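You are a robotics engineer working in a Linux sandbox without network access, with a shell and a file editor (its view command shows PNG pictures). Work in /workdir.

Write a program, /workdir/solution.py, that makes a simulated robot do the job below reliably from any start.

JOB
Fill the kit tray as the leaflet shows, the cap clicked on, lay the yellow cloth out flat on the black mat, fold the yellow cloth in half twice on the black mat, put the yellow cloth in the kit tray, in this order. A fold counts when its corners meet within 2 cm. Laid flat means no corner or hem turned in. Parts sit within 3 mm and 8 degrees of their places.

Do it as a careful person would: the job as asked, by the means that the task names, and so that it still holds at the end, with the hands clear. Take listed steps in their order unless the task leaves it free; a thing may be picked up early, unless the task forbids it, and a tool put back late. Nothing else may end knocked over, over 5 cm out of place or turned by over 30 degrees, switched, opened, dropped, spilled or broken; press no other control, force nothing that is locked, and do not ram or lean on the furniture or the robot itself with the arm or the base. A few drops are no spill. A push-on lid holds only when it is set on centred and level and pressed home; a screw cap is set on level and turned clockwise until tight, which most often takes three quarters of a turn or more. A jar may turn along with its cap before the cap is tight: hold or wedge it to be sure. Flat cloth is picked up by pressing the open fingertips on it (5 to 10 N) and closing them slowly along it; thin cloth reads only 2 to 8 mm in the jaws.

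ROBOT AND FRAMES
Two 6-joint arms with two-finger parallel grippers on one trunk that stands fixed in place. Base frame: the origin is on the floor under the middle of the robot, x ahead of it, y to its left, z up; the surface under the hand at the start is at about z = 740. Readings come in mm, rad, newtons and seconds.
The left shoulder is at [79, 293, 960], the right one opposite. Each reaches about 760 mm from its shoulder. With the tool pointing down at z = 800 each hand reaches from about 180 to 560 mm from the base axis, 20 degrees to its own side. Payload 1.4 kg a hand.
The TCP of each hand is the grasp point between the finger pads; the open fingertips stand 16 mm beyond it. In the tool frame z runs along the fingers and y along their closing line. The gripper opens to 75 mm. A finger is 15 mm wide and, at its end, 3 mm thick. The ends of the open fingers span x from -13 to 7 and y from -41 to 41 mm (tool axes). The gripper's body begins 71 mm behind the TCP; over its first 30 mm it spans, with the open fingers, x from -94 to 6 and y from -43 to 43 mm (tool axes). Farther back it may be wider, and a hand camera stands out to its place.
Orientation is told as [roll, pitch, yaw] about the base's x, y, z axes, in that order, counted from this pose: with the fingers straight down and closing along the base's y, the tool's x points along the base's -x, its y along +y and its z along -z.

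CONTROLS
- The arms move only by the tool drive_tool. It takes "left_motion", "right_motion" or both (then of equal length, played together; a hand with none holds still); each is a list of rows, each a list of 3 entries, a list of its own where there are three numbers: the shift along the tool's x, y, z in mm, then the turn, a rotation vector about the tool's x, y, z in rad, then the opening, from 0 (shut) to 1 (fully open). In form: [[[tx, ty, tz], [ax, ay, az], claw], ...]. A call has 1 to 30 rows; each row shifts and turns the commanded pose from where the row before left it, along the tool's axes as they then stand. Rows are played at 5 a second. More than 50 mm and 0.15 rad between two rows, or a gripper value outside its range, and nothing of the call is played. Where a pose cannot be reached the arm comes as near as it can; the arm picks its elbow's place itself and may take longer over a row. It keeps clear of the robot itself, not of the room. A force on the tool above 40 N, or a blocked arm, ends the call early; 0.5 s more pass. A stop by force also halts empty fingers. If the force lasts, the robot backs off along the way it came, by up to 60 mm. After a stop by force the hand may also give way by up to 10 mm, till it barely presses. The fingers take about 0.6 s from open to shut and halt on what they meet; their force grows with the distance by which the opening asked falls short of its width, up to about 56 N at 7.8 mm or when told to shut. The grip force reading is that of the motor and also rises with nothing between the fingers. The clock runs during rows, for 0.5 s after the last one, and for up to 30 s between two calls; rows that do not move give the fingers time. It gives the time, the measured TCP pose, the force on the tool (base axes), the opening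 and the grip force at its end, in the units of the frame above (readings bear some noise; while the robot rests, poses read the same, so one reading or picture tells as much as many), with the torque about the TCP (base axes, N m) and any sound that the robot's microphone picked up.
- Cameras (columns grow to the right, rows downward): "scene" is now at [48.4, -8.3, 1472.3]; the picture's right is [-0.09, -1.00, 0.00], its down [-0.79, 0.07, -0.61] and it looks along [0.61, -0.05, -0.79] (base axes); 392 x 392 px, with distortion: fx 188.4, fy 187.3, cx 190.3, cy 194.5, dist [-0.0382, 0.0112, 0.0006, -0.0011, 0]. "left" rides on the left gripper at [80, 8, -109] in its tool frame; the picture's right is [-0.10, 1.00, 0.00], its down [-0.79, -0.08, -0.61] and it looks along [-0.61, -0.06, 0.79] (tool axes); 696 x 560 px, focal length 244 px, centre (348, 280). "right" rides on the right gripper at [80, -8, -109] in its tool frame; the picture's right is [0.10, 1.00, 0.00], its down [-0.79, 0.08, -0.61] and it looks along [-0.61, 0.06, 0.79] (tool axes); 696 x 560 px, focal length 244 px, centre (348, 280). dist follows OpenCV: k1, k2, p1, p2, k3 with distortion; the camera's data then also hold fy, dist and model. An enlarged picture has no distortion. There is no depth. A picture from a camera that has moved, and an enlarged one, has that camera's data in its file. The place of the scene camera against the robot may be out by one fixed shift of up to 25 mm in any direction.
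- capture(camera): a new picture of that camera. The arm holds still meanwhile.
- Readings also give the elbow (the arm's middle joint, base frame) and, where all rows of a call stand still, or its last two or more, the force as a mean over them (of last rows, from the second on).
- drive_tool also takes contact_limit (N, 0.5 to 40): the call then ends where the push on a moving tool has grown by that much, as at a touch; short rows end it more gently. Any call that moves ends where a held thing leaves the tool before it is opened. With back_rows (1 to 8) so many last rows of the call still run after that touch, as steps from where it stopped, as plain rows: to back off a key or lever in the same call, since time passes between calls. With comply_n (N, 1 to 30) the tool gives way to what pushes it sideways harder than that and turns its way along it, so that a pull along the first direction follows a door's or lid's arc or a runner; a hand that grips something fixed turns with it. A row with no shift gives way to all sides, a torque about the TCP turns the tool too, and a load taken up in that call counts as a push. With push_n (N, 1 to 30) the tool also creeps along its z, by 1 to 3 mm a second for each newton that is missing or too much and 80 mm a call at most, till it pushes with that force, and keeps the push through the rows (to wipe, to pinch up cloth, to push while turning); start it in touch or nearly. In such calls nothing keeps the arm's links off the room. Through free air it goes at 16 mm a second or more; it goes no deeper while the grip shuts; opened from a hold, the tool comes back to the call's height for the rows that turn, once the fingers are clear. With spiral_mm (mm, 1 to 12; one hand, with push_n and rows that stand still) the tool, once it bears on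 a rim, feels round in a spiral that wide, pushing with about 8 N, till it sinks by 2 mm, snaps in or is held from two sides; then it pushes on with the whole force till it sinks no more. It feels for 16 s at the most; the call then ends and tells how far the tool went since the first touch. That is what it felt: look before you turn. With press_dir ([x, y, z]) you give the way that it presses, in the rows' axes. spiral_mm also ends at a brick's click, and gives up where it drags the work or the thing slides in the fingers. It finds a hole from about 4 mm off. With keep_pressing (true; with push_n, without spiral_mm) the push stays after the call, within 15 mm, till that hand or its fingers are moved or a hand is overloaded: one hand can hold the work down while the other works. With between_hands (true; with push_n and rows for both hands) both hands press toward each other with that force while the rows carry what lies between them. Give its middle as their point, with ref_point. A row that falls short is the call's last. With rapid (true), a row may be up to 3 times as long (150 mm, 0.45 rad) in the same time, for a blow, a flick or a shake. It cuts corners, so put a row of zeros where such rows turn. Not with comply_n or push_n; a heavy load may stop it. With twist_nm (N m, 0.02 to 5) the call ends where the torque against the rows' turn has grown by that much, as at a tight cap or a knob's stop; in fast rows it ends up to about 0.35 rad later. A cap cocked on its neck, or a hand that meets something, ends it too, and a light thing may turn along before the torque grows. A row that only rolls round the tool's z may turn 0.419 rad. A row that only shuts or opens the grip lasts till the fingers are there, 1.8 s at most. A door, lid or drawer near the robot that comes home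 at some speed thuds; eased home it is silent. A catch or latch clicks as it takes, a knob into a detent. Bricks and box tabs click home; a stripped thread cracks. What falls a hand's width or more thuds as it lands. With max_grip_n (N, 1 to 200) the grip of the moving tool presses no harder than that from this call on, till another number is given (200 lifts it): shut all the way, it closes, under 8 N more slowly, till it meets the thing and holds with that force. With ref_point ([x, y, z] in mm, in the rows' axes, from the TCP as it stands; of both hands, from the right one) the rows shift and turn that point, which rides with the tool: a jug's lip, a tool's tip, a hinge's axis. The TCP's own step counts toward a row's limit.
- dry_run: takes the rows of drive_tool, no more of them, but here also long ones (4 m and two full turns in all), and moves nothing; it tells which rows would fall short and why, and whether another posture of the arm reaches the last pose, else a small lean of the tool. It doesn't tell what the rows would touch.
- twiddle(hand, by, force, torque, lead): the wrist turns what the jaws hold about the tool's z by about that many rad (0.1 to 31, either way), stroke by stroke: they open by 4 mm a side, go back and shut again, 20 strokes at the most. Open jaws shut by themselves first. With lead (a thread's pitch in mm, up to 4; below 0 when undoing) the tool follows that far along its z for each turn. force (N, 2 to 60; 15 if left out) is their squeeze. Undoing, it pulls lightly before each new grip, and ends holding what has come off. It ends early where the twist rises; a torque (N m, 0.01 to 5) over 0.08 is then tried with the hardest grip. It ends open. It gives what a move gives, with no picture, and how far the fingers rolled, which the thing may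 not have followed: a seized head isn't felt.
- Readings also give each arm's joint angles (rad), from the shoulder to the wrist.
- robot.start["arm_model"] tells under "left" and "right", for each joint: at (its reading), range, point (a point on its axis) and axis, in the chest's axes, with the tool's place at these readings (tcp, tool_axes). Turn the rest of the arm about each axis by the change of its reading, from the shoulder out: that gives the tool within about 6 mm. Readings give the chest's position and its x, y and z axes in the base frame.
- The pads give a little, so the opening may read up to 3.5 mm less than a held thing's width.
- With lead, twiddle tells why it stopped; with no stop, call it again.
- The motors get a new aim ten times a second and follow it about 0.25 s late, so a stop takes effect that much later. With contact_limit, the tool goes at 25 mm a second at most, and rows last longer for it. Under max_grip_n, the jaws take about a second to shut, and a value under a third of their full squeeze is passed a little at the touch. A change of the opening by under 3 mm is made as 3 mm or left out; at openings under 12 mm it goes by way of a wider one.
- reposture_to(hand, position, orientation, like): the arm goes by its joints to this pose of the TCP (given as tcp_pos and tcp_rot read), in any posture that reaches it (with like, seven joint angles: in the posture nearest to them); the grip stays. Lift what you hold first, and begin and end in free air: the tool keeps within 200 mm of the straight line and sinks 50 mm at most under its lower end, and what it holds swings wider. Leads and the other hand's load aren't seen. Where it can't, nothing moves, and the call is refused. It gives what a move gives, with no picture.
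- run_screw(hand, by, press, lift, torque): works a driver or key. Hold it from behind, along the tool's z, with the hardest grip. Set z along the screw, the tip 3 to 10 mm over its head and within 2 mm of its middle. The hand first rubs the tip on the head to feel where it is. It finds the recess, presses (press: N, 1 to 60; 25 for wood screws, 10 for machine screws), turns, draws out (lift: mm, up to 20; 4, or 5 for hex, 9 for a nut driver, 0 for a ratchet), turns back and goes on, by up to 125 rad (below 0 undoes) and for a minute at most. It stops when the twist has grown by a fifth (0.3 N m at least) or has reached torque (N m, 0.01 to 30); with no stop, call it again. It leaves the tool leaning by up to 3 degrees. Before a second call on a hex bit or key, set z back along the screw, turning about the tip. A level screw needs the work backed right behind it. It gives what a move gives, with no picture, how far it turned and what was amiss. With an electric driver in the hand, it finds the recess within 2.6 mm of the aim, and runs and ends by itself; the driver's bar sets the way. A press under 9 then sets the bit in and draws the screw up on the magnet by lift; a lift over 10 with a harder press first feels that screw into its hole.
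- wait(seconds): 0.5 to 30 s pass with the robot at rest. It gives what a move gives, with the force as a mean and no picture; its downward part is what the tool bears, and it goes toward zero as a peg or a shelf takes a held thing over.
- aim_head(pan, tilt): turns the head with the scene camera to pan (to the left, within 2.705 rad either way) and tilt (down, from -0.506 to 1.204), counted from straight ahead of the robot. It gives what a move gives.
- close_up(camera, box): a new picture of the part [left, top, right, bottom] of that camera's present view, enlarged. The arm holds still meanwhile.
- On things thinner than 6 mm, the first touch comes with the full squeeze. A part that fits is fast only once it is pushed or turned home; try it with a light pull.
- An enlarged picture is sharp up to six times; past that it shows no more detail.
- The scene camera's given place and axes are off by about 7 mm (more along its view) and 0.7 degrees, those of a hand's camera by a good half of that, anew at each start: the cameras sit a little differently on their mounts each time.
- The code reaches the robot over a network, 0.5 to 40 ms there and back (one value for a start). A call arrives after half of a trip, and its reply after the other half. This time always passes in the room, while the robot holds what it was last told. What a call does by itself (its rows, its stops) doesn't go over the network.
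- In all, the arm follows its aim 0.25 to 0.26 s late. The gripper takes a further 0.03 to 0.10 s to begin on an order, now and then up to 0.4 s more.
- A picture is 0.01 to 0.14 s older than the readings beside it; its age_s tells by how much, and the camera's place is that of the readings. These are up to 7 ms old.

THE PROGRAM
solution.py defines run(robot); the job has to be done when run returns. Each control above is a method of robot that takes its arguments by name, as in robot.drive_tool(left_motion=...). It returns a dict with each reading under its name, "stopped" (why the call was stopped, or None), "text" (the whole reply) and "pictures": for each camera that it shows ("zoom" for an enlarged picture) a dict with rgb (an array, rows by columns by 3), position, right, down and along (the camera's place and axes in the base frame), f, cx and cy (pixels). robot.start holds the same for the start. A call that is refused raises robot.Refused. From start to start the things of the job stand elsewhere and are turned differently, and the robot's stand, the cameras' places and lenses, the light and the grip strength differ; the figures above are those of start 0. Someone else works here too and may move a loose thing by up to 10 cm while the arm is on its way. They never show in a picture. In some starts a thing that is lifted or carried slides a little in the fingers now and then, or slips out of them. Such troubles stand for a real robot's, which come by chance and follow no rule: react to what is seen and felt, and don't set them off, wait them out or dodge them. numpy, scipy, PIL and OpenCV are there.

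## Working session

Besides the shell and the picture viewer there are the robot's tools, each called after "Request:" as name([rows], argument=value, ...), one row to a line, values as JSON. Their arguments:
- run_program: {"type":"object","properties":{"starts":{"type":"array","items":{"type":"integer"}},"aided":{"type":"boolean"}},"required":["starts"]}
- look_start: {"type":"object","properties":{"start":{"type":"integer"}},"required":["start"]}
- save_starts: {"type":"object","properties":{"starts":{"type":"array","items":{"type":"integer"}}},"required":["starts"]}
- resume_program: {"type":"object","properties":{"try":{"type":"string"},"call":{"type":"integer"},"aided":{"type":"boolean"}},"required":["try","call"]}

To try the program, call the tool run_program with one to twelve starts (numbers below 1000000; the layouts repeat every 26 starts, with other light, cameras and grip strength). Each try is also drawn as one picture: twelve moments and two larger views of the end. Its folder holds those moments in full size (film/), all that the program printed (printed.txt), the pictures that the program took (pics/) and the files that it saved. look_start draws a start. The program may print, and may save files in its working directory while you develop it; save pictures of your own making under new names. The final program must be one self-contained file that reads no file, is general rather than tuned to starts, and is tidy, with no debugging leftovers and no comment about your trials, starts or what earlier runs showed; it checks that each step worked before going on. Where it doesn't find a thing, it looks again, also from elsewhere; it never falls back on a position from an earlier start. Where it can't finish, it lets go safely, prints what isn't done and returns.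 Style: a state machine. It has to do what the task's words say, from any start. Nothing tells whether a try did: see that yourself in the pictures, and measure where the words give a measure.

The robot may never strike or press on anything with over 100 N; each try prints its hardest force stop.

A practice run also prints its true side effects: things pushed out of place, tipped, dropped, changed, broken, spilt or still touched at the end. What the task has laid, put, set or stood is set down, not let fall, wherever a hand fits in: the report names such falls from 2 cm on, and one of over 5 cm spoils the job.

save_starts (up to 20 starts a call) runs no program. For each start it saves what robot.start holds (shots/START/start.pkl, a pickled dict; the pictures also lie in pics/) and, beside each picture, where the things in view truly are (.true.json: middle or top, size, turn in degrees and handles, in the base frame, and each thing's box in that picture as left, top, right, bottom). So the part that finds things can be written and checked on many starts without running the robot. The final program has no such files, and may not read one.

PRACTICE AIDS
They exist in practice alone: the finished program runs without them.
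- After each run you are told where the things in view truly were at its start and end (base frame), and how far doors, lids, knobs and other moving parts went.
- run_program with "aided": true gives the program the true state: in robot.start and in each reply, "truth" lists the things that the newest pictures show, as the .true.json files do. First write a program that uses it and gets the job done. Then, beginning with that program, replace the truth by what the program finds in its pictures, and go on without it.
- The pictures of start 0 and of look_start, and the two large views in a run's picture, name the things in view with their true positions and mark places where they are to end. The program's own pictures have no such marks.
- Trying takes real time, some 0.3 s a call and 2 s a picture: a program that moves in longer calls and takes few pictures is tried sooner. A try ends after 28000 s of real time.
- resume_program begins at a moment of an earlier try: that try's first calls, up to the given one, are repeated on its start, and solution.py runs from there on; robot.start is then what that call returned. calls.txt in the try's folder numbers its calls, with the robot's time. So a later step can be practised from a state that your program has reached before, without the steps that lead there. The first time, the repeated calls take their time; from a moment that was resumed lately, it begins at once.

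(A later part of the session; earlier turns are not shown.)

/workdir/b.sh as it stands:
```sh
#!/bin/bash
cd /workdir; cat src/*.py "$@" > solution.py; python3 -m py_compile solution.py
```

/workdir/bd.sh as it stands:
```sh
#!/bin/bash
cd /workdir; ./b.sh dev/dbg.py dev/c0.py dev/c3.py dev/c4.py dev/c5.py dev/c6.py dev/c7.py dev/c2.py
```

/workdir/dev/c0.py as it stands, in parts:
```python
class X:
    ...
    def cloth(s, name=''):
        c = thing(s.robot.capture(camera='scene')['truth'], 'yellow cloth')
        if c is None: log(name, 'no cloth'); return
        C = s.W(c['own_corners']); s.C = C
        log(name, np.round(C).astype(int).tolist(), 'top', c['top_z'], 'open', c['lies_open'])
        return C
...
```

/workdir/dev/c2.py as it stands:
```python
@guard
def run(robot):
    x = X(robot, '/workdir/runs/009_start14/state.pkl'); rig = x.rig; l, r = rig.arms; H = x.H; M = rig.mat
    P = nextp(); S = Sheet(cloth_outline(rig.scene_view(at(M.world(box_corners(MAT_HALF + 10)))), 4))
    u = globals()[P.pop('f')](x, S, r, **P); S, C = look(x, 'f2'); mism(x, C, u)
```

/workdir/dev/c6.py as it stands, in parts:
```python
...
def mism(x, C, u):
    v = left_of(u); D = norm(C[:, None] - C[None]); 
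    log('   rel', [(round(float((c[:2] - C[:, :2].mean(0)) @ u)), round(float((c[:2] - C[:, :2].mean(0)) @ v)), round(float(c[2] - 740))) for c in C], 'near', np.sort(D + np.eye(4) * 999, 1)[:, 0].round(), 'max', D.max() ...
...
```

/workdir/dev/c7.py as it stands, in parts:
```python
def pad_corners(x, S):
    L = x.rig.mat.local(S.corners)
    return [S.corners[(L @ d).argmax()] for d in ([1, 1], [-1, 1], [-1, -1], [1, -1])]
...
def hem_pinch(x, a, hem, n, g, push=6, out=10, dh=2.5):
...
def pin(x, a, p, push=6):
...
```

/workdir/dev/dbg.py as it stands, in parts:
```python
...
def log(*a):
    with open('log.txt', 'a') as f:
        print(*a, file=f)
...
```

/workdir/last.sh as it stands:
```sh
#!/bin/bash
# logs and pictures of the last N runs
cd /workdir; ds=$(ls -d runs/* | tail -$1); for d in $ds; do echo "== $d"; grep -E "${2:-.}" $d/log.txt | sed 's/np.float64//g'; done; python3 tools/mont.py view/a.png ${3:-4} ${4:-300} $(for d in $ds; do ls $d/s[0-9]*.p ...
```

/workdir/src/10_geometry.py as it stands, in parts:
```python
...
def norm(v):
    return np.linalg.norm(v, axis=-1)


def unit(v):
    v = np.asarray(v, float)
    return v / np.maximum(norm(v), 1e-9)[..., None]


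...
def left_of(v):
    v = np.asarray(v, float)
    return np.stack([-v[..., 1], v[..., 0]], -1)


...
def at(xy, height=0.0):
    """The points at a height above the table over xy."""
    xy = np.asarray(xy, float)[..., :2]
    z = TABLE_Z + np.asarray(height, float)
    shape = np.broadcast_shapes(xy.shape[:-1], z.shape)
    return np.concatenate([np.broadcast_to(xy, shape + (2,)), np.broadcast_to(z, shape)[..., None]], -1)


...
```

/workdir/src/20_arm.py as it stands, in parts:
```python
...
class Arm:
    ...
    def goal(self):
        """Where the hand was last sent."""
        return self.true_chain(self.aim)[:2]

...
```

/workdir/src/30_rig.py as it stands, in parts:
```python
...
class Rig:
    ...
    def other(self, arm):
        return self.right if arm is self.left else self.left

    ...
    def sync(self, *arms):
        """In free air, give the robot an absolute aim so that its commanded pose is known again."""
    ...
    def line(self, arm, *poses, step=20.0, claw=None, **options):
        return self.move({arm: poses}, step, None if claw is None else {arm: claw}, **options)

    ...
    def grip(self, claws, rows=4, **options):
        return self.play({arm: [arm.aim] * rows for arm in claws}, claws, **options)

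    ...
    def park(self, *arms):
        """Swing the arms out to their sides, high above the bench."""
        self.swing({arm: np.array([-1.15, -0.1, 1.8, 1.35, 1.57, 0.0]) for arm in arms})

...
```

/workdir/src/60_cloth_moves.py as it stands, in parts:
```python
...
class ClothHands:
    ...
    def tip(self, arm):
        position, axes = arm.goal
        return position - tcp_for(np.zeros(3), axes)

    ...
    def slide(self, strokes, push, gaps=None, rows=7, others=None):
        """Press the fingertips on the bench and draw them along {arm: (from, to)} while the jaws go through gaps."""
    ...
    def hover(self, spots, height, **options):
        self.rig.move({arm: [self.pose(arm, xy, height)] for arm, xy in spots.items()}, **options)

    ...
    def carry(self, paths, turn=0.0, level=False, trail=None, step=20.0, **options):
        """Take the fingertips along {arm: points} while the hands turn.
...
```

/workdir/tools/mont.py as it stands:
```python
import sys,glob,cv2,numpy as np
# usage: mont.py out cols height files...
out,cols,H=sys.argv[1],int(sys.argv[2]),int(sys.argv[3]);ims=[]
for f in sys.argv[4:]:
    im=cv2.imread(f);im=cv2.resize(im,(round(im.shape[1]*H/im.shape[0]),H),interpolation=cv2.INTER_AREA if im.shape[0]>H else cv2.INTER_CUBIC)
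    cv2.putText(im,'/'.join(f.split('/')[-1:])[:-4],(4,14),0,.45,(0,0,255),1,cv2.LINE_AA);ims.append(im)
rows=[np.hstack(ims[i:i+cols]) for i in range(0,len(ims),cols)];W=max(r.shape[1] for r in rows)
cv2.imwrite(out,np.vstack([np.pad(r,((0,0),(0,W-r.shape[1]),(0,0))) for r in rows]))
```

View /workdir/view/a.png

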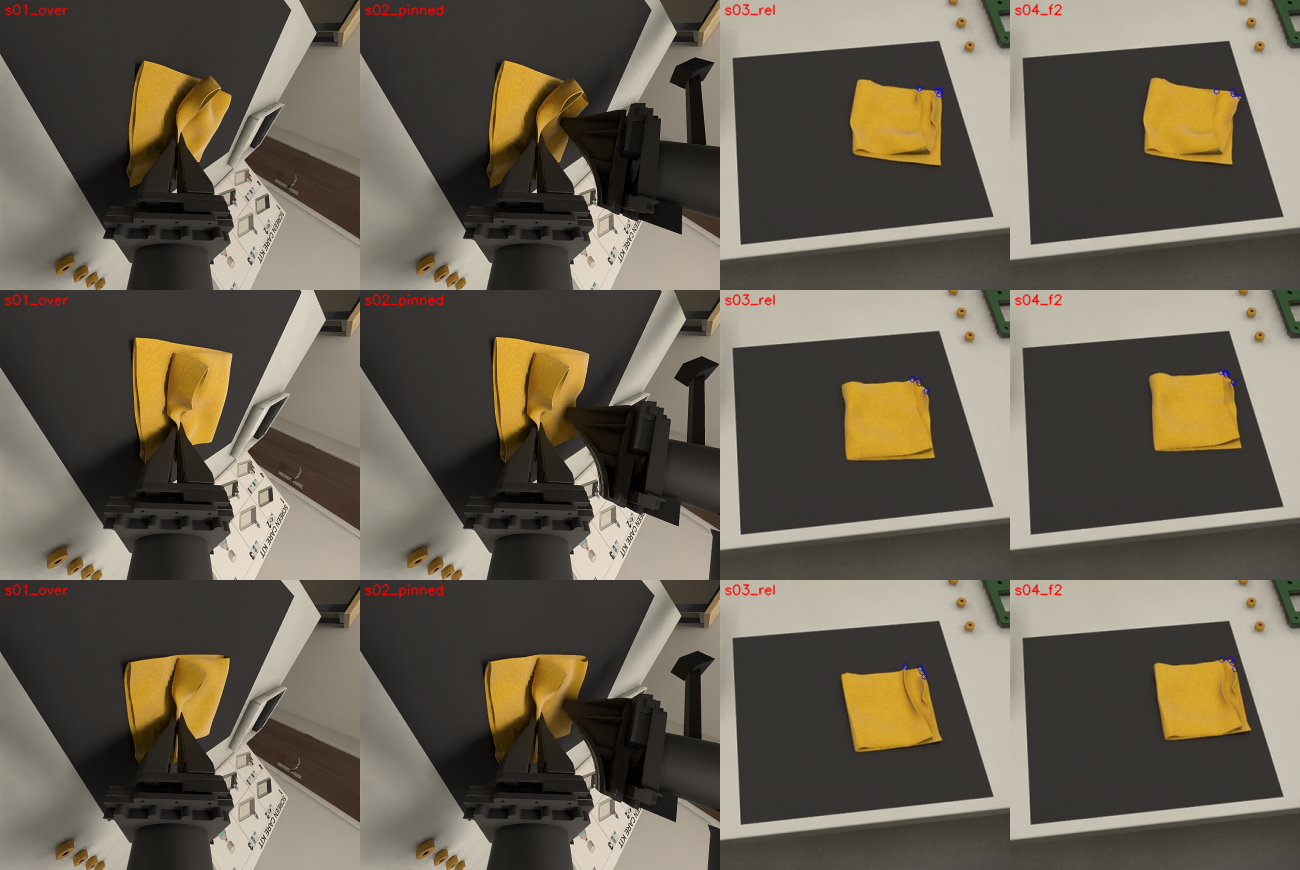

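```bash
cd /workdir; cat >> dev/c7.py <<'E'
def wipe2(x, a, s, e, push=3):
    H = x.H; rig = x.rig; H.hover({a: H.tip(a)[:2]}, 38); H.hover({a: s}, 38, claws={a: 0}); H.hover({a: s}, 5, step=8); H.slide({a: (s, s)}, push, rows=1)
    H.slide({a: (s, e)}, push, rows=int(norm(e - s) / 10) + 1); H.hover({a: e}, 6)
def foldD(x, S, a, g=42, side=50, top=105, grip=2, short=4, push=10, lat=5, wipes=2, wp=3):
    rig = x.rig; H = x.H; M = rig.mat; fl, nl, nr, fr = pad_corners(x, S); c0, c1 = (fl, fr) if a is rig.right else (fr, fl); n = unit(c1 - c0); b = left_of(n) * a.side
    C = x.cloth('before'); mv = np.argsort((C[:, :2] - c0) @ n); rel = lambda C: (C[mv[:2]] - H.tip(a)).round().tolist()
    near = np.abs((S.outline - c0) @ b - side) < 12; hem = c0 + b * side; hem = hem + n * (((S.outline - hem) @ n)[near].min() + 2)
    p = hem_pinch(x, a, hem, n, g, push, dh=2); C = x.cloth('pinch'); K = C[mv[2:], :2].mean(0)
    q = K + b * (side - lat) - n * (g + short)
    P = lambda s, h: at(p + (q - p) * s, h)
    H.carry({a: [P(.08, 45), P(.3, top * .9), P(.6, top), P(.85, top * .6), P(1, 12)]}, trail=-n)
    o = rig.other(a); pp = K - n * 102 + b * 65; pin(x, o, pp, 10); H.axes[a] = a.goal[1]
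    if grip: rig.grip({a: 0}, 3, max_grip_n=grip)
    else: rig.grip({a: .17}, 3)
    end = a.goal[0] + np.r_[n, 0] * 75
    for k in range(3):
        if rig.line(a, (end, a.goal[1]), step=8): break
        log('stop', rig.reply['stopped']); rig.sync(a)
    rig.grip({a: .4}, 2, max_grip_n=200); mism(x, x.cloth('pulled'), n)
    for k, t in enumerate([K, K + b * 120][:wipes]):
        d = unit(t - pp); wipe2(x, a, pp + d * 45, t + d * 12, wp); mism(x, x.cloth('wiped'), n)
    H.hover({a: H.tip(a)[:2]}, 50); H.hover({o: pp}, 6); H.hover({o: pp}, 60); rig.park(a, o)
    return n
E
./bd.sh; cat > dev/queue.txt <<'E'
f='foldD'
f='foldD', side=42, grip=0
f='foldD', side=42, grip=4, wp=5
E
```

```text
(no output)
```

Request:
resume_program(try="runs/050_start14", call=383, aided=true)

```text
start 14: the program ran to its end; ended at 711 s after 43 calls; force stops 0; side effects: none; picture: runs/091_start14/film.png
truly, at the start (base frame, mm): screen spray middle [640.0, -219.0, 784.0], turned -47.0 degrees; dust brush middle [585.0, -173.0, 776.0], turned 101.0 degrees; swab tube middle [591.0, -88.0, 773.0], turned 122.0 degrees; spray cap middle [489.0, -113.0, 753.0], turned 57.0 degrees; yellow cloth middle [362.0, 198.0, 759.0], its own corners [[320.0, 298.0, 741.0], [368.0, 220.0, 741.0], [449.0, 172.0, 757.0], [278.0, 156.0, 741.0]], 30% lying open; black mat top [422.0, -135.0, 740.0], turned -90.0 degrees; kit tray top [545.0, 154.0, 744.0], turned -90.0 degrees; kit tray middle [545.0, 185.0, 755.0], turned -90.0 degrees; thumb nut middle [555.0, -355.0, 745.0], turned -90.0 degrees; thumb nut middle [607.0, -355.0, 745.0], turned -90.0 degrees; face plate middle [635.0, -470.0, 755.0], turned -90.0 degrees; panel rest middle [635.0, -470.0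, 746.0], turned -90.0 degrees
truly, at the end (base frame, mm): screen spray middle [370.0, -478.0, 784.0], turned -85.0 degrees; dust brush middle [298.0, -479.0, 776.0], turned 49.0 degrees; swab tube middle [359.0, -549.0, 773.0], turned 61.0 degrees; spray cap middle [300.0, -551.0, 753.0], turned -3.0 degrees; yellow cloth middle [403.0, -205.0, 744.0], its own corners [[445.0, -279.0, 749.0], [442.0, -278.0, 746.0], [456.0, -259.0, 754.0], [440.0, -276.0, 749.0]], 27% lying open; black mat top [422.0, -135.0, 740.0], turned -90.0 degrees; kit tray top [553.0, 162.0, 744.0], turned -89.0 degrees
```

Request:
resume_program(try="runs/050_start14", call=383, aided=true)

```text
start 14: the program ran to its end; ended at 717 s after 46 calls; force stops 0; side effects: none; picture: runs/092_start14/film.png
truly, at the start (base frame, mm): screen spray middle [640.0, -219.0, 784.0], turned -47.0 degrees; dust brush middle [585.0, -173.0, 776.0], turned 101.0 degrees; swab tube middle [591.0, -88.0, 773.0], turned 122.0 degrees; spray cap middle [489.0, -113.0, 753.0], turned 57.0 degrees; yellow cloth middle [362.0, 198.0, 759.0], its own corners [[320.0, 298.0, 741.0], [368.0, 220.0, 741.0], [449.0, 172.0, 757.0], [278.0, 156.0, 741.0]], 30% lying open; black mat top [422.0, -135.0, 740.0], turned -90.0 degrees; kit tray top [545.0, 154.0, 744.0], turned -90.0 degrees; kit tray middle [545.0, 185.0, 755.0], turned -90.0 degrees; thumb nut middle [555.0, -355.0, 745.0], turned -90.0 degrees; thumb nut middle [607.0, -355.0, 745.0], turned -90.0 degrees; face plate middle [635.0, -470.0, 755.0], turned -90.0 degrees; panel rest middle [635.0, -470.0, 746.0], turned -90.0 degrees
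truly, at the end (base frame, mm): screen spray middle [370.0, -478.0, 784.0], turned -85.0 degrees; dust brush middle [298.0, -479.0, 776.0], turned 49.0 degrees; swab tube middle [359.0, -549.0, 773.0], turned 61.0 degrees; spray cap middle [300.0, -551.0, 753.0], turned -3.0 degrees; yellow cloth middle [416.0, -211.0, 744.0], its own corners [[472.0, -261.0, 745.0], [470.0, -258.0, 743.0], [465.0, -287.0, 753.0], [465.0, -296.0, 746.0]], 29% lying open; black mat top [422.0, -135.0, 740.0], turned -90.0 degrees; kit tray top [553.0, 162.0, 744.0], turned -89.0 degrees
```

Request:
resume_program(try="runs/050_start14", call=383, aided=true)

```text
start 14: the program ran to its end; ended at 711 s after 45 calls; force stops 0; side effects: none; picture: runs/093_start14/film.png
truly, at the start (base frame, mm): screen spray middle [640.0, -219.0, 784.0], turned -47.0 degrees; dust brush middle [585.0, -173.0, 776.0], turned 101.0 degrees; swab tube middle [591.0, -88.0, 773.0], turned 122.0 degrees; spray cap middle [489.0, -113.0, 753.0], turned 57.0 degrees; yellow cloth middle [362.0, 198.0, 759.0], its own corners [[320.0, 298.0, 741.0], [368.0, 220.0, 741.0], [449.0, 172.0, 757.0], [278.0, 156.0, 741.0]], 30% lying open; black mat top [422.0, -135.0, 740.0], turned -90.0 degrees; kit tray top [545.0, 154.0, 744.0], turned -90.0 degrees; kit tray middle [545.0, 185.0, 755.0], turned -90.0 degrees; thumb nut middle [555.0, -355.0, 745.0], turned -90.0 degrees; thumb nut middle [607.0, -355.0, 745.0], turned -90.0 degrees; face plate middle [635.0, -470.0, 755.0], turned -90.0 degrees; panel rest middle [635.0, -470.0, 746.0], turned -90.0 degrees
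truly, at the end (base frame, mm): screen spray middle [370.0, -478.0, 784.0], turned -85.0 degrees; dust brush middle [298.0, -479.0, 776.0], turned 49.0 degrees; swab tube middle [359.0, -549.0, 773.0], turned 61.0 degrees; spray cap middle [300.0, -551.0, 753.0], turned -3.0 degrees; yellow cloth middle [414.0, -215.0, 744.0], its own corners [[471.0, -265.0, 745.0], [469.0, -262.0, 743.0], [464.0, -288.0, 756.0], [452.0, -296.0, 742.0]], 29% lying open; black mat top [422.0, -135.0, 740.0], turned -90.0 degrees; kit tray top [553.0, 162.0, 744.0], turned -89.0 degrees
```

```bash
cd /workdir; ./last.sh 3 "PARAMS|   rel|pin [-0-9]|pinched|CRASH|Error|Trouble|from tip|stop" 4 390
```

```text
== runs/091_start14
PARAMS f='foldD'
pinched 7.2 [-0.9 10.9]
pin -0.9 0.30000000000000004 -0.3 20.22981069265657
   rel [(7, -1, 9), (7, -4, 6), (-18, 12, 21), (4, -7, 9)] near [ 4.  4. 31.  5.] max 34.0
   rel [(5, -2, 7), (5, -5, 5), (-13, 16, 3), (3, -8, 7)] near [ 4.  4. 26.  4.] max 29.0
   rel [(5, 0, 9), (4, -4, 6), (-13, 10, 12), (3, -5, 9)] near [ 5.  3. 22.  3.] max 24.0
   rel [(6, -1, 9), (5, -4, 6), (-14, 11, 14), (3, -6, 9)] near [ 4.  4. 23.  4.] max 25.0
== runs/092_start14
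PARAMS f='foldD', side=42, grip=0
pinched 6.6 [-1.7 10.4]
pin -0.6 0.30000000000000004 0.0 18.28829639400992
   rel [(-13, 4, 5), (-16, 2, 3), (9, -4, 14), (20, -3, 10)] near [ 4.  4. 12. 12.] max 38.0
   rel [(-15, 2, 2), (-18, 0, 1), (13, 3, 13), (20, -5, 6)] near [ 4.  4. 13. 13.] max 39.0
   rel [(-14, 4, 5), (-17, 3, 3), (11, -3, 13), (20, -4, 5)] near [ 4.  4. 12. 12.] max 38.0
   rel [(-14, 4, 5), (-17, 3, 3), (11, -3, 13), (20, -4, 6)] near [ 4.  4. 11. 11.] max 38.0
== runs/093_start14
PARAMS f='foldD', side=42, grip=4, wp=5
pinched 6.4 [-2.   9.6]
pin -0.6 0.30000000000000004 0.0 18.281527358369104
   rel [(-13, 8, 6), (-16, 6, 4), (10, -3, 18), (19, -12, 6)] near [ 4.  4. 18. 18.] max 40.0
   rel [(-14, 6, 1), (-18, 4, 1), (12, 3, 14), (20, -14, 1)] near [ 4.  4. 23. 23.] max 42.0
   rel [(-13, 7, 5), (-16, 5, 3), (10, 0, 16), (18, -13, 2)] near [ 4.  4. 20. 20.] max 38.0
   rel [(-13, 7, 5), (-16, 5, 3), (10, 0, 16), (18, -13, 2)] near [ 4.  4. 20. 20.] max 38.0
```

View /workdir/view/a.png

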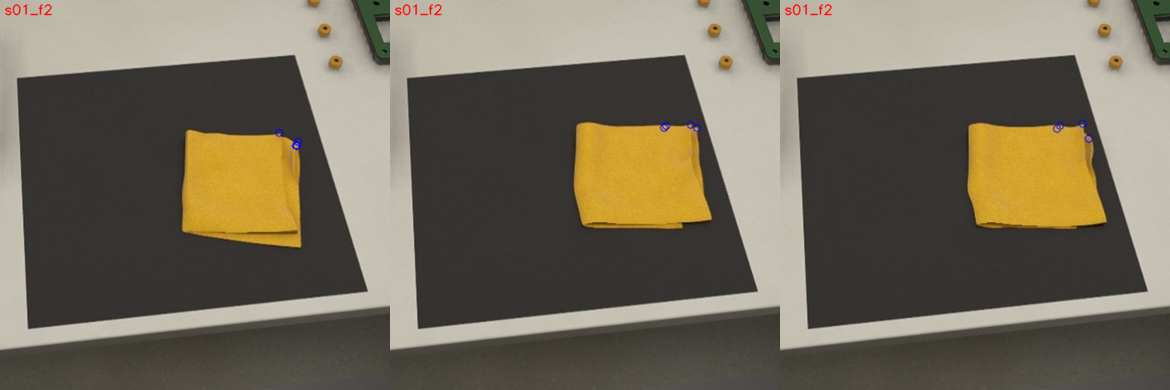

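```bash
cd /workdir; ls; wc -l src/*.py dev/*.py; cat bd.sh; cat last.sh
```

```text
__pycache__
b.sh
bd.sh
dev
last.sh
off
pics
rows.sh
runs
shots
show.sh
solution.py
src
start0
tools
view
    24 src/00_head.py
   246 src/10_geometry.py
   261 src/20_arm.py
   332 src/30_rig.py
    85 src/55_cloth_sight.py
   219 src/60_cloth_moves.py
    27 dev/c0.py
    15 dev/c1.py
     5 dev/c2.py
    35 dev/c3.py
    75 dev/c4.py
   167 dev/c5.py
    77 dev/c6.py
   175 dev/c7.py
    26 dev/cal.py
    79 dev/core0.py
    46 dev/dbg.py
    12 dev/e1.py
    16 dev/e2.py
  1922 total
#!/bin/bash
cd /workdir; ./b.sh dev/dbg.py dev/c0.py dev/c3.py dev/c4.py dev/c5.py dev/c6.py dev/c7.py dev/c2.py
#!/bin/bash
# logs and pictures of the last N runs
cd /workdir; ds=$(ls -d runs/* | tail -$1); for d in $ds; do echo "== $d"; grep -E "${2:-.}" $d/log.txt | sed 's/np.float64//g'; done; python3 tools/mont.py view/a.png ${3:-4} ${4:-300} $(for d in $ds; do ls $d/s[0-9]*.png; done)
```

```bash
cd /workdir; cat src/00_head.py src/10_geometry.py
```

```text
"""Pack the screen care kit: parts into the foam, cap on, cloth flat, folded twice, into the tray.

Lengths are in mm and angles in rad. The world frame is the base frame as the scene camera first
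sees the mat in it; both arms and all cameras are calibrated against the mat's edges.
"""
import itertools

import cv2
import numpy as np
from scipy import ndimage, optimize
from scipy.spatial.transform import Rotation

HANDS = ("left", "right")
TABLE_Z = 740.0
UP = np.array([0.0, 0.0, 1.0])
TOOL_DOWN = np.diag([-1.0, 1.0, -1.0])
FULL_GAP = 75.0
TIP = 16.0                                  # the fingertips stand this far beyond the TCP
MAT_HALF = np.array([155.0, 175.0])         # along the bench's depth and width


class Trouble(Exception):
    """A step could not be done."""


# ---------------------------------------------------------------- geometry

def rot(vector):
    return cv2.Rodrigues(np.asarray(vector, float))[0]


def rotvec(matrix):
    return Rotation.from_matrix(matrix).as_rotvec()


def rot_z(angle):
    return rot([0.0, 0.0, angle])


def norm(v):
    return np.linalg.norm(v, axis=-1)


def unit(v):
    v = np.asarray(v, float)
    return v / np.maximum(norm(v), 1e-9)[..., None]


def wrap(angle):
    return (angle + np.pi) % (2 * np.pi) - np.pi


def heading(v):
    return float(np.arctan2(v[1], v[0]))


def towards(angle):
    return np.stack([np.cos(angle), np.sin(angle)], -1)


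def left_of(v):
    v = np.asarray(v, float)
    return np.stack([-v[..., 1], v[..., 0]], -1)


def cross2(a, b):
    return a[..., 0] * b[..., 1] - a[..., 1] * b[..., 0]


def at(xy, height=0.0):
    """The points at a height above the table over xy."""
    xy = np.asarray(xy, float)[..., :2]
    z = TABLE_Z + np.asarray(height, float)
    shape = np.broadcast_shapes(xy.shape[:-1], z.shape)
    return np.concatenate([np.broadcast_to(xy, shape + (2,)), np.broadcast_to(z, shape)[..., None]], -1)


def hand_axes(yaw, tilt=0.0, lean=None):
    """Tool axes for a hand that faces the heading yaw and tilts its fingers from straight down towards lean."""
    yaw, tilt, lean = np.broadcast_arrays(yaw, tilt, yaw if lean is None else lean)
    angles = np.stack([lean, -tilt, yaw - lean], -1).reshape(-1, 3)
    return Rotation.from_euler("ZYZ", angles).as_matrix().reshape(yaw.shape + (3, 3)) @ TOOL_DOWN


def grid(*ranges):
    """All combinations of the values, as one flat array for each range."""
    return [values.ravel() for values in np.meshgrid(*ranges, indexing="ij")]


def box_corners(half):
    return np.array([[1, 1], [-1, 1], [-1, -1], [1, -1]]) * np.asarray(half, float)


class Frame:
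    """A place and a heading on the table."""

    def __init__(self, xy, yaw):
        self.xy, self.yaw = np.array(xy, float), float(yaw)
        self.axes = np.array([towards(yaw), left_of(towards(yaw))])

    def world(self, local):
        return self.xy + np.asarray(local, float) @ self.axes

    def local(self, xy):
        return (np.asarray(xy, float)[..., :2] - self.xy) @ self.axes.T


def polygon_samples(corners, count, margin=0.03):
    """Points along the sides of a counter-clockwise polygon, with their outward normals."""
    share = np.linspace(margin, 1 - margin, count)[:, None]
    sides = list(zip(corners, np.roll(corners, -1, 0)))
    points = np.vstack([a + (b - a) * share for a, b in sides])
    normals = np.repeat([-left_of(unit(b - a)) for a, b in sides], count, 0)
    return points, normals


# ---------------------------------------------------------------- pictures

class View:
    """A picture with its camera's pose, and a mask of what the robot hides in it."""

    def __init__(self, picture):
        self.rgb = np.asarray(picture["rgb"], np.float32)
        self.gray = self.rgb.mean(2)
        self.f = float(picture["f"])
        self.centre = np.array([picture["cx"], picture["cy"]]) - 0.5
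        self.position = np.array(picture["position"], float)
        axes = np.array([picture["right"], picture["down"], picture["along"]], float).T
        self.axes = Rotation.from_matrix(axes).as_matrix()
        self.hidden = np.zeros(self.gray.shape, np.uint8)

    def project(self, points, pose=None):
        position, axes = pose or (self.position, self.axes)
        local = (np.asarray(points, float) - position) @ axes
        return self.centre + self.f * local[..., :2] / np.maximum(local[..., 2:], 1.0)

    def rays(self, pixels):
        flat = (np.asarray(pixels, float) - self.centre) / self.f
        return unit(np.concatenate([flat, np.ones_like(flat[..., :1])], -1) @ self.axes.T)

    def on_table(self, pixels, height=0.0):
        rays = self.rays(pixels)
        length = (TABLE_Z + height - self.position[2]) / np.minimum(rays[..., 2], -1e-3)
        return (self.position + rays * length[..., None])[..., :2]

    def sees(self, pixels, border=2):
        rows, columns = self.gray.shape
        u, v = np.rint(np.moveaxis(np.clip(pixels, -9, 9999), -1, 0)).astype(int)
        inside = (u >= border) & (v >= border) & (u < columns - border) & (v < rows - border)
        return inside & (self.hidden[np.clip(v, 0, rows - 1), np.clip(u, 0, columns - 1)] == 0)

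    def hide(self, points, margin=0):
        """Mask the convex hull of these points."""
        pixels = np.clip(self.project(points), -4000, 4000)
        hull = cv2.convexHull(np.rint(pixels).astype(np.int32))
        cv2.fillConvexPoly(self.hidden, hull, 1)
        if margin >= 1:
            cv2.polylines(self.hidden, [hull], True, 1, int(2 * margin))


def sample(image, pixels):
    """Bilinear values of an image at pixels of any shape."""
    pixels = np.asarray(pixels, np.float32)
    flat = pixels.reshape(-1, 2)
    padded = np.zeros((-(-max(len(flat), 1) // 512) * 512, 2), np.float32)
    padded[:len(flat)] = np.clip(flat, -9, 9999)
    values = cv2.remap(image, padded.reshape(-1, 512, 2), None, cv2.INTER_LINEAR,
                       borderMode=cv2.BORDER_REPLICATE)
    return values.reshape((-1,) + image.shape[2:])[:len(flat)].reshape(pixels.shape[:-1] + image.shape[2:])


def pixel_normals(view, points, outward, pose=None):
    """Pixels of contour points that lie level, and the contour's outward normals in the picture."""
    pixels = view.project(points, pose)
    flat = np.zeros_like(points)
    flat[:, :2] = left_of(outward)
    normals = left_of(unit(view.project(points + flat, pose) - pixels))
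    flat[:, :2] = outward
    side = np.sign(np.sum(normals * (view.project(points + flat, pose) - pixels), -1))
    return pixels, normals * side[:, None]


def find_steps(image, pixels, normals, reach, accept):
    """Where the image rises most along each normal; accept(inner, outer) picks the steps that count."""
    span = 6
    offsets = np.arange(-reach - span / 2, reach + span / 2 + 0.1, 0.5)
    profile = sample(image, pixels[:, None] + offsets[:, None] * normals[:, None])
    inner, outer = profile[:, :-2 * span], profile[:, 2 * span:]
    slope = ndimage.gaussian_filter1d(profile, 1.5, axis=1, order=1)[:, span:-span]
    slope = slope * accept(inner, outer) / (1 + (offsets[span:-span] / (1.5 * reach)) ** 2)
    best = slope.argmax(1)
    rows = np.arange(len(best))
    window = profile[rows[:, None], best[:, None] + np.arange(2 * span + 1)]
    rise = np.maximum(window[:, -1:] - window[:, :1], 1e-6)
    below = np.clip((window[:, -1:] - window) / rise, 0, 1).sum(1) - 0.5
    return pixels + (offsets[best] + 0.5 * below)[:, None] * normals, slope[rows, best] > 0


def dark_to_light(inner, outer):
    return (inner < 0.68 * outer) & (outer - inner > 20) & (inner < 115)


def robust_fit(misfit, start, sigma, scale, steps=3, noise=1.0):
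    """Gauss-Newton fit with Cauchy weights and a prior round zero; also gives the data's information."""
    x, sigma = np.array(start, float), np.asarray(sigma, float)
    information = np.zeros((len(x), len(x)))
    for _ in range(steps):
        error = misfit(x)
        slope = np.array([(misfit(x + d) - error) / d.sum() for d in np.diag(sigma * 1e-3)]).T
        weighted = slope.T / (1 + (error / scale) ** 2) / noise ** 2
        information = weighted @ slope
        x -= np.linalg.solve(information + np.diag(sigma ** -2.0), weighted @ error + x / sigma ** 2)
    return x, information


def shifted(pose, twist):
    return pose[0] + twist[:3], rot(twist[3:]) @ pose[1]


def twist_between(start, end):
    return np.r_[end[0] - start[0], cv2.Rodrigues(end[1] @ start[1].T)[0].ravel()]


def fit_to_mat(view, mat, slack, guess=None):
    """The camera pose in which the mat's edges fit the picture, its information, and how well they fit."""
    outline, outward = polygon_samples(mat.world(box_corners(MAT_HALF)), 50)
    points, pose = at(outline), (view.position, view.axes)
    twist = np.zeros(6) if guess is None else guess
    sigma = np.r_[[300.0] * 3, [1.0] * 3] * slack
    reach = slack * view.f * 1.5
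    while True:
        reach = max(reach, 2.5)
        pixels, normals = pixel_normals(view, points, outward, shifted(pose, twist))
        hits, good = find_steps(view.gray, pixels, normals, reach, dark_to_light)
        good &= view.sees(pixels, 4) & view.sees(hits, 4)

        def misfit(x):
            return np.sum((view.project(points[good], shifted(pose, x)) - hits[good]) * normals[good], -1)

        twist, information = robust_fit(misfit, twist, sigma, reach / 7, noise=0.5)
        if reach <= 2.5:
            fitting = np.zeros(len(points), bool)
            fitting[good] = np.abs(misfit(twist)) < 0.7
            return shifted(pose, twist), information, fitting.reshape(4, -1).sum(1)
        reach /= 2


def find_mat(view):
    """The mat's frame from one picture: x runs away from the robot across the bench."""
    cell = 4.0
    cells = np.stack(np.meshgrid(np.arange(-60, 900, cell), np.arange(-800, 800, cell), indexing="ij"), -1)
    pixels = view.project(at(cells))
    shade = np.log(sample(view.gray, pixels) + 5)
    seen = view.sees(pixels)
    if seen.sum() < 5000:
        return None
    light = np.percentile(shade[seen], 85)
    darkness = (np.clip((light - shade - 0.6) / 0.25, -1, 1) * seen).astype(np.float32)
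    offsets = np.stack(np.meshgrid(*[np.arange(-64, 65) * cell] * 2, indexing="ij"), -1)
    best = (-np.inf, None)
    for yaw in np.radians(np.arange(-90, 90, 2)):
        beyond = (np.abs(Frame([0, 0], yaw).local(offsets)) - MAT_HALF).max(-1)
        bands = [(beyond < 0, 0.5), ((beyond > -14) & (beyond < 0), 0.5), ((beyond > 0) & (beyond < 14), -1.0)]
        kernel = sum(band * weight / band.sum() for band, weight in bands).astype(np.float32)
        score = cv2.filter2D(darkness, -1, kernel, borderType=cv2.BORDER_CONSTANT)
        index = np.unravel_index(score.argmax(), score.shape)
        if score[index] > best[0]:
            best = (score[index], Frame(cells[index], yaw))
    return best[1] if best[0] > 0.9 else None
```

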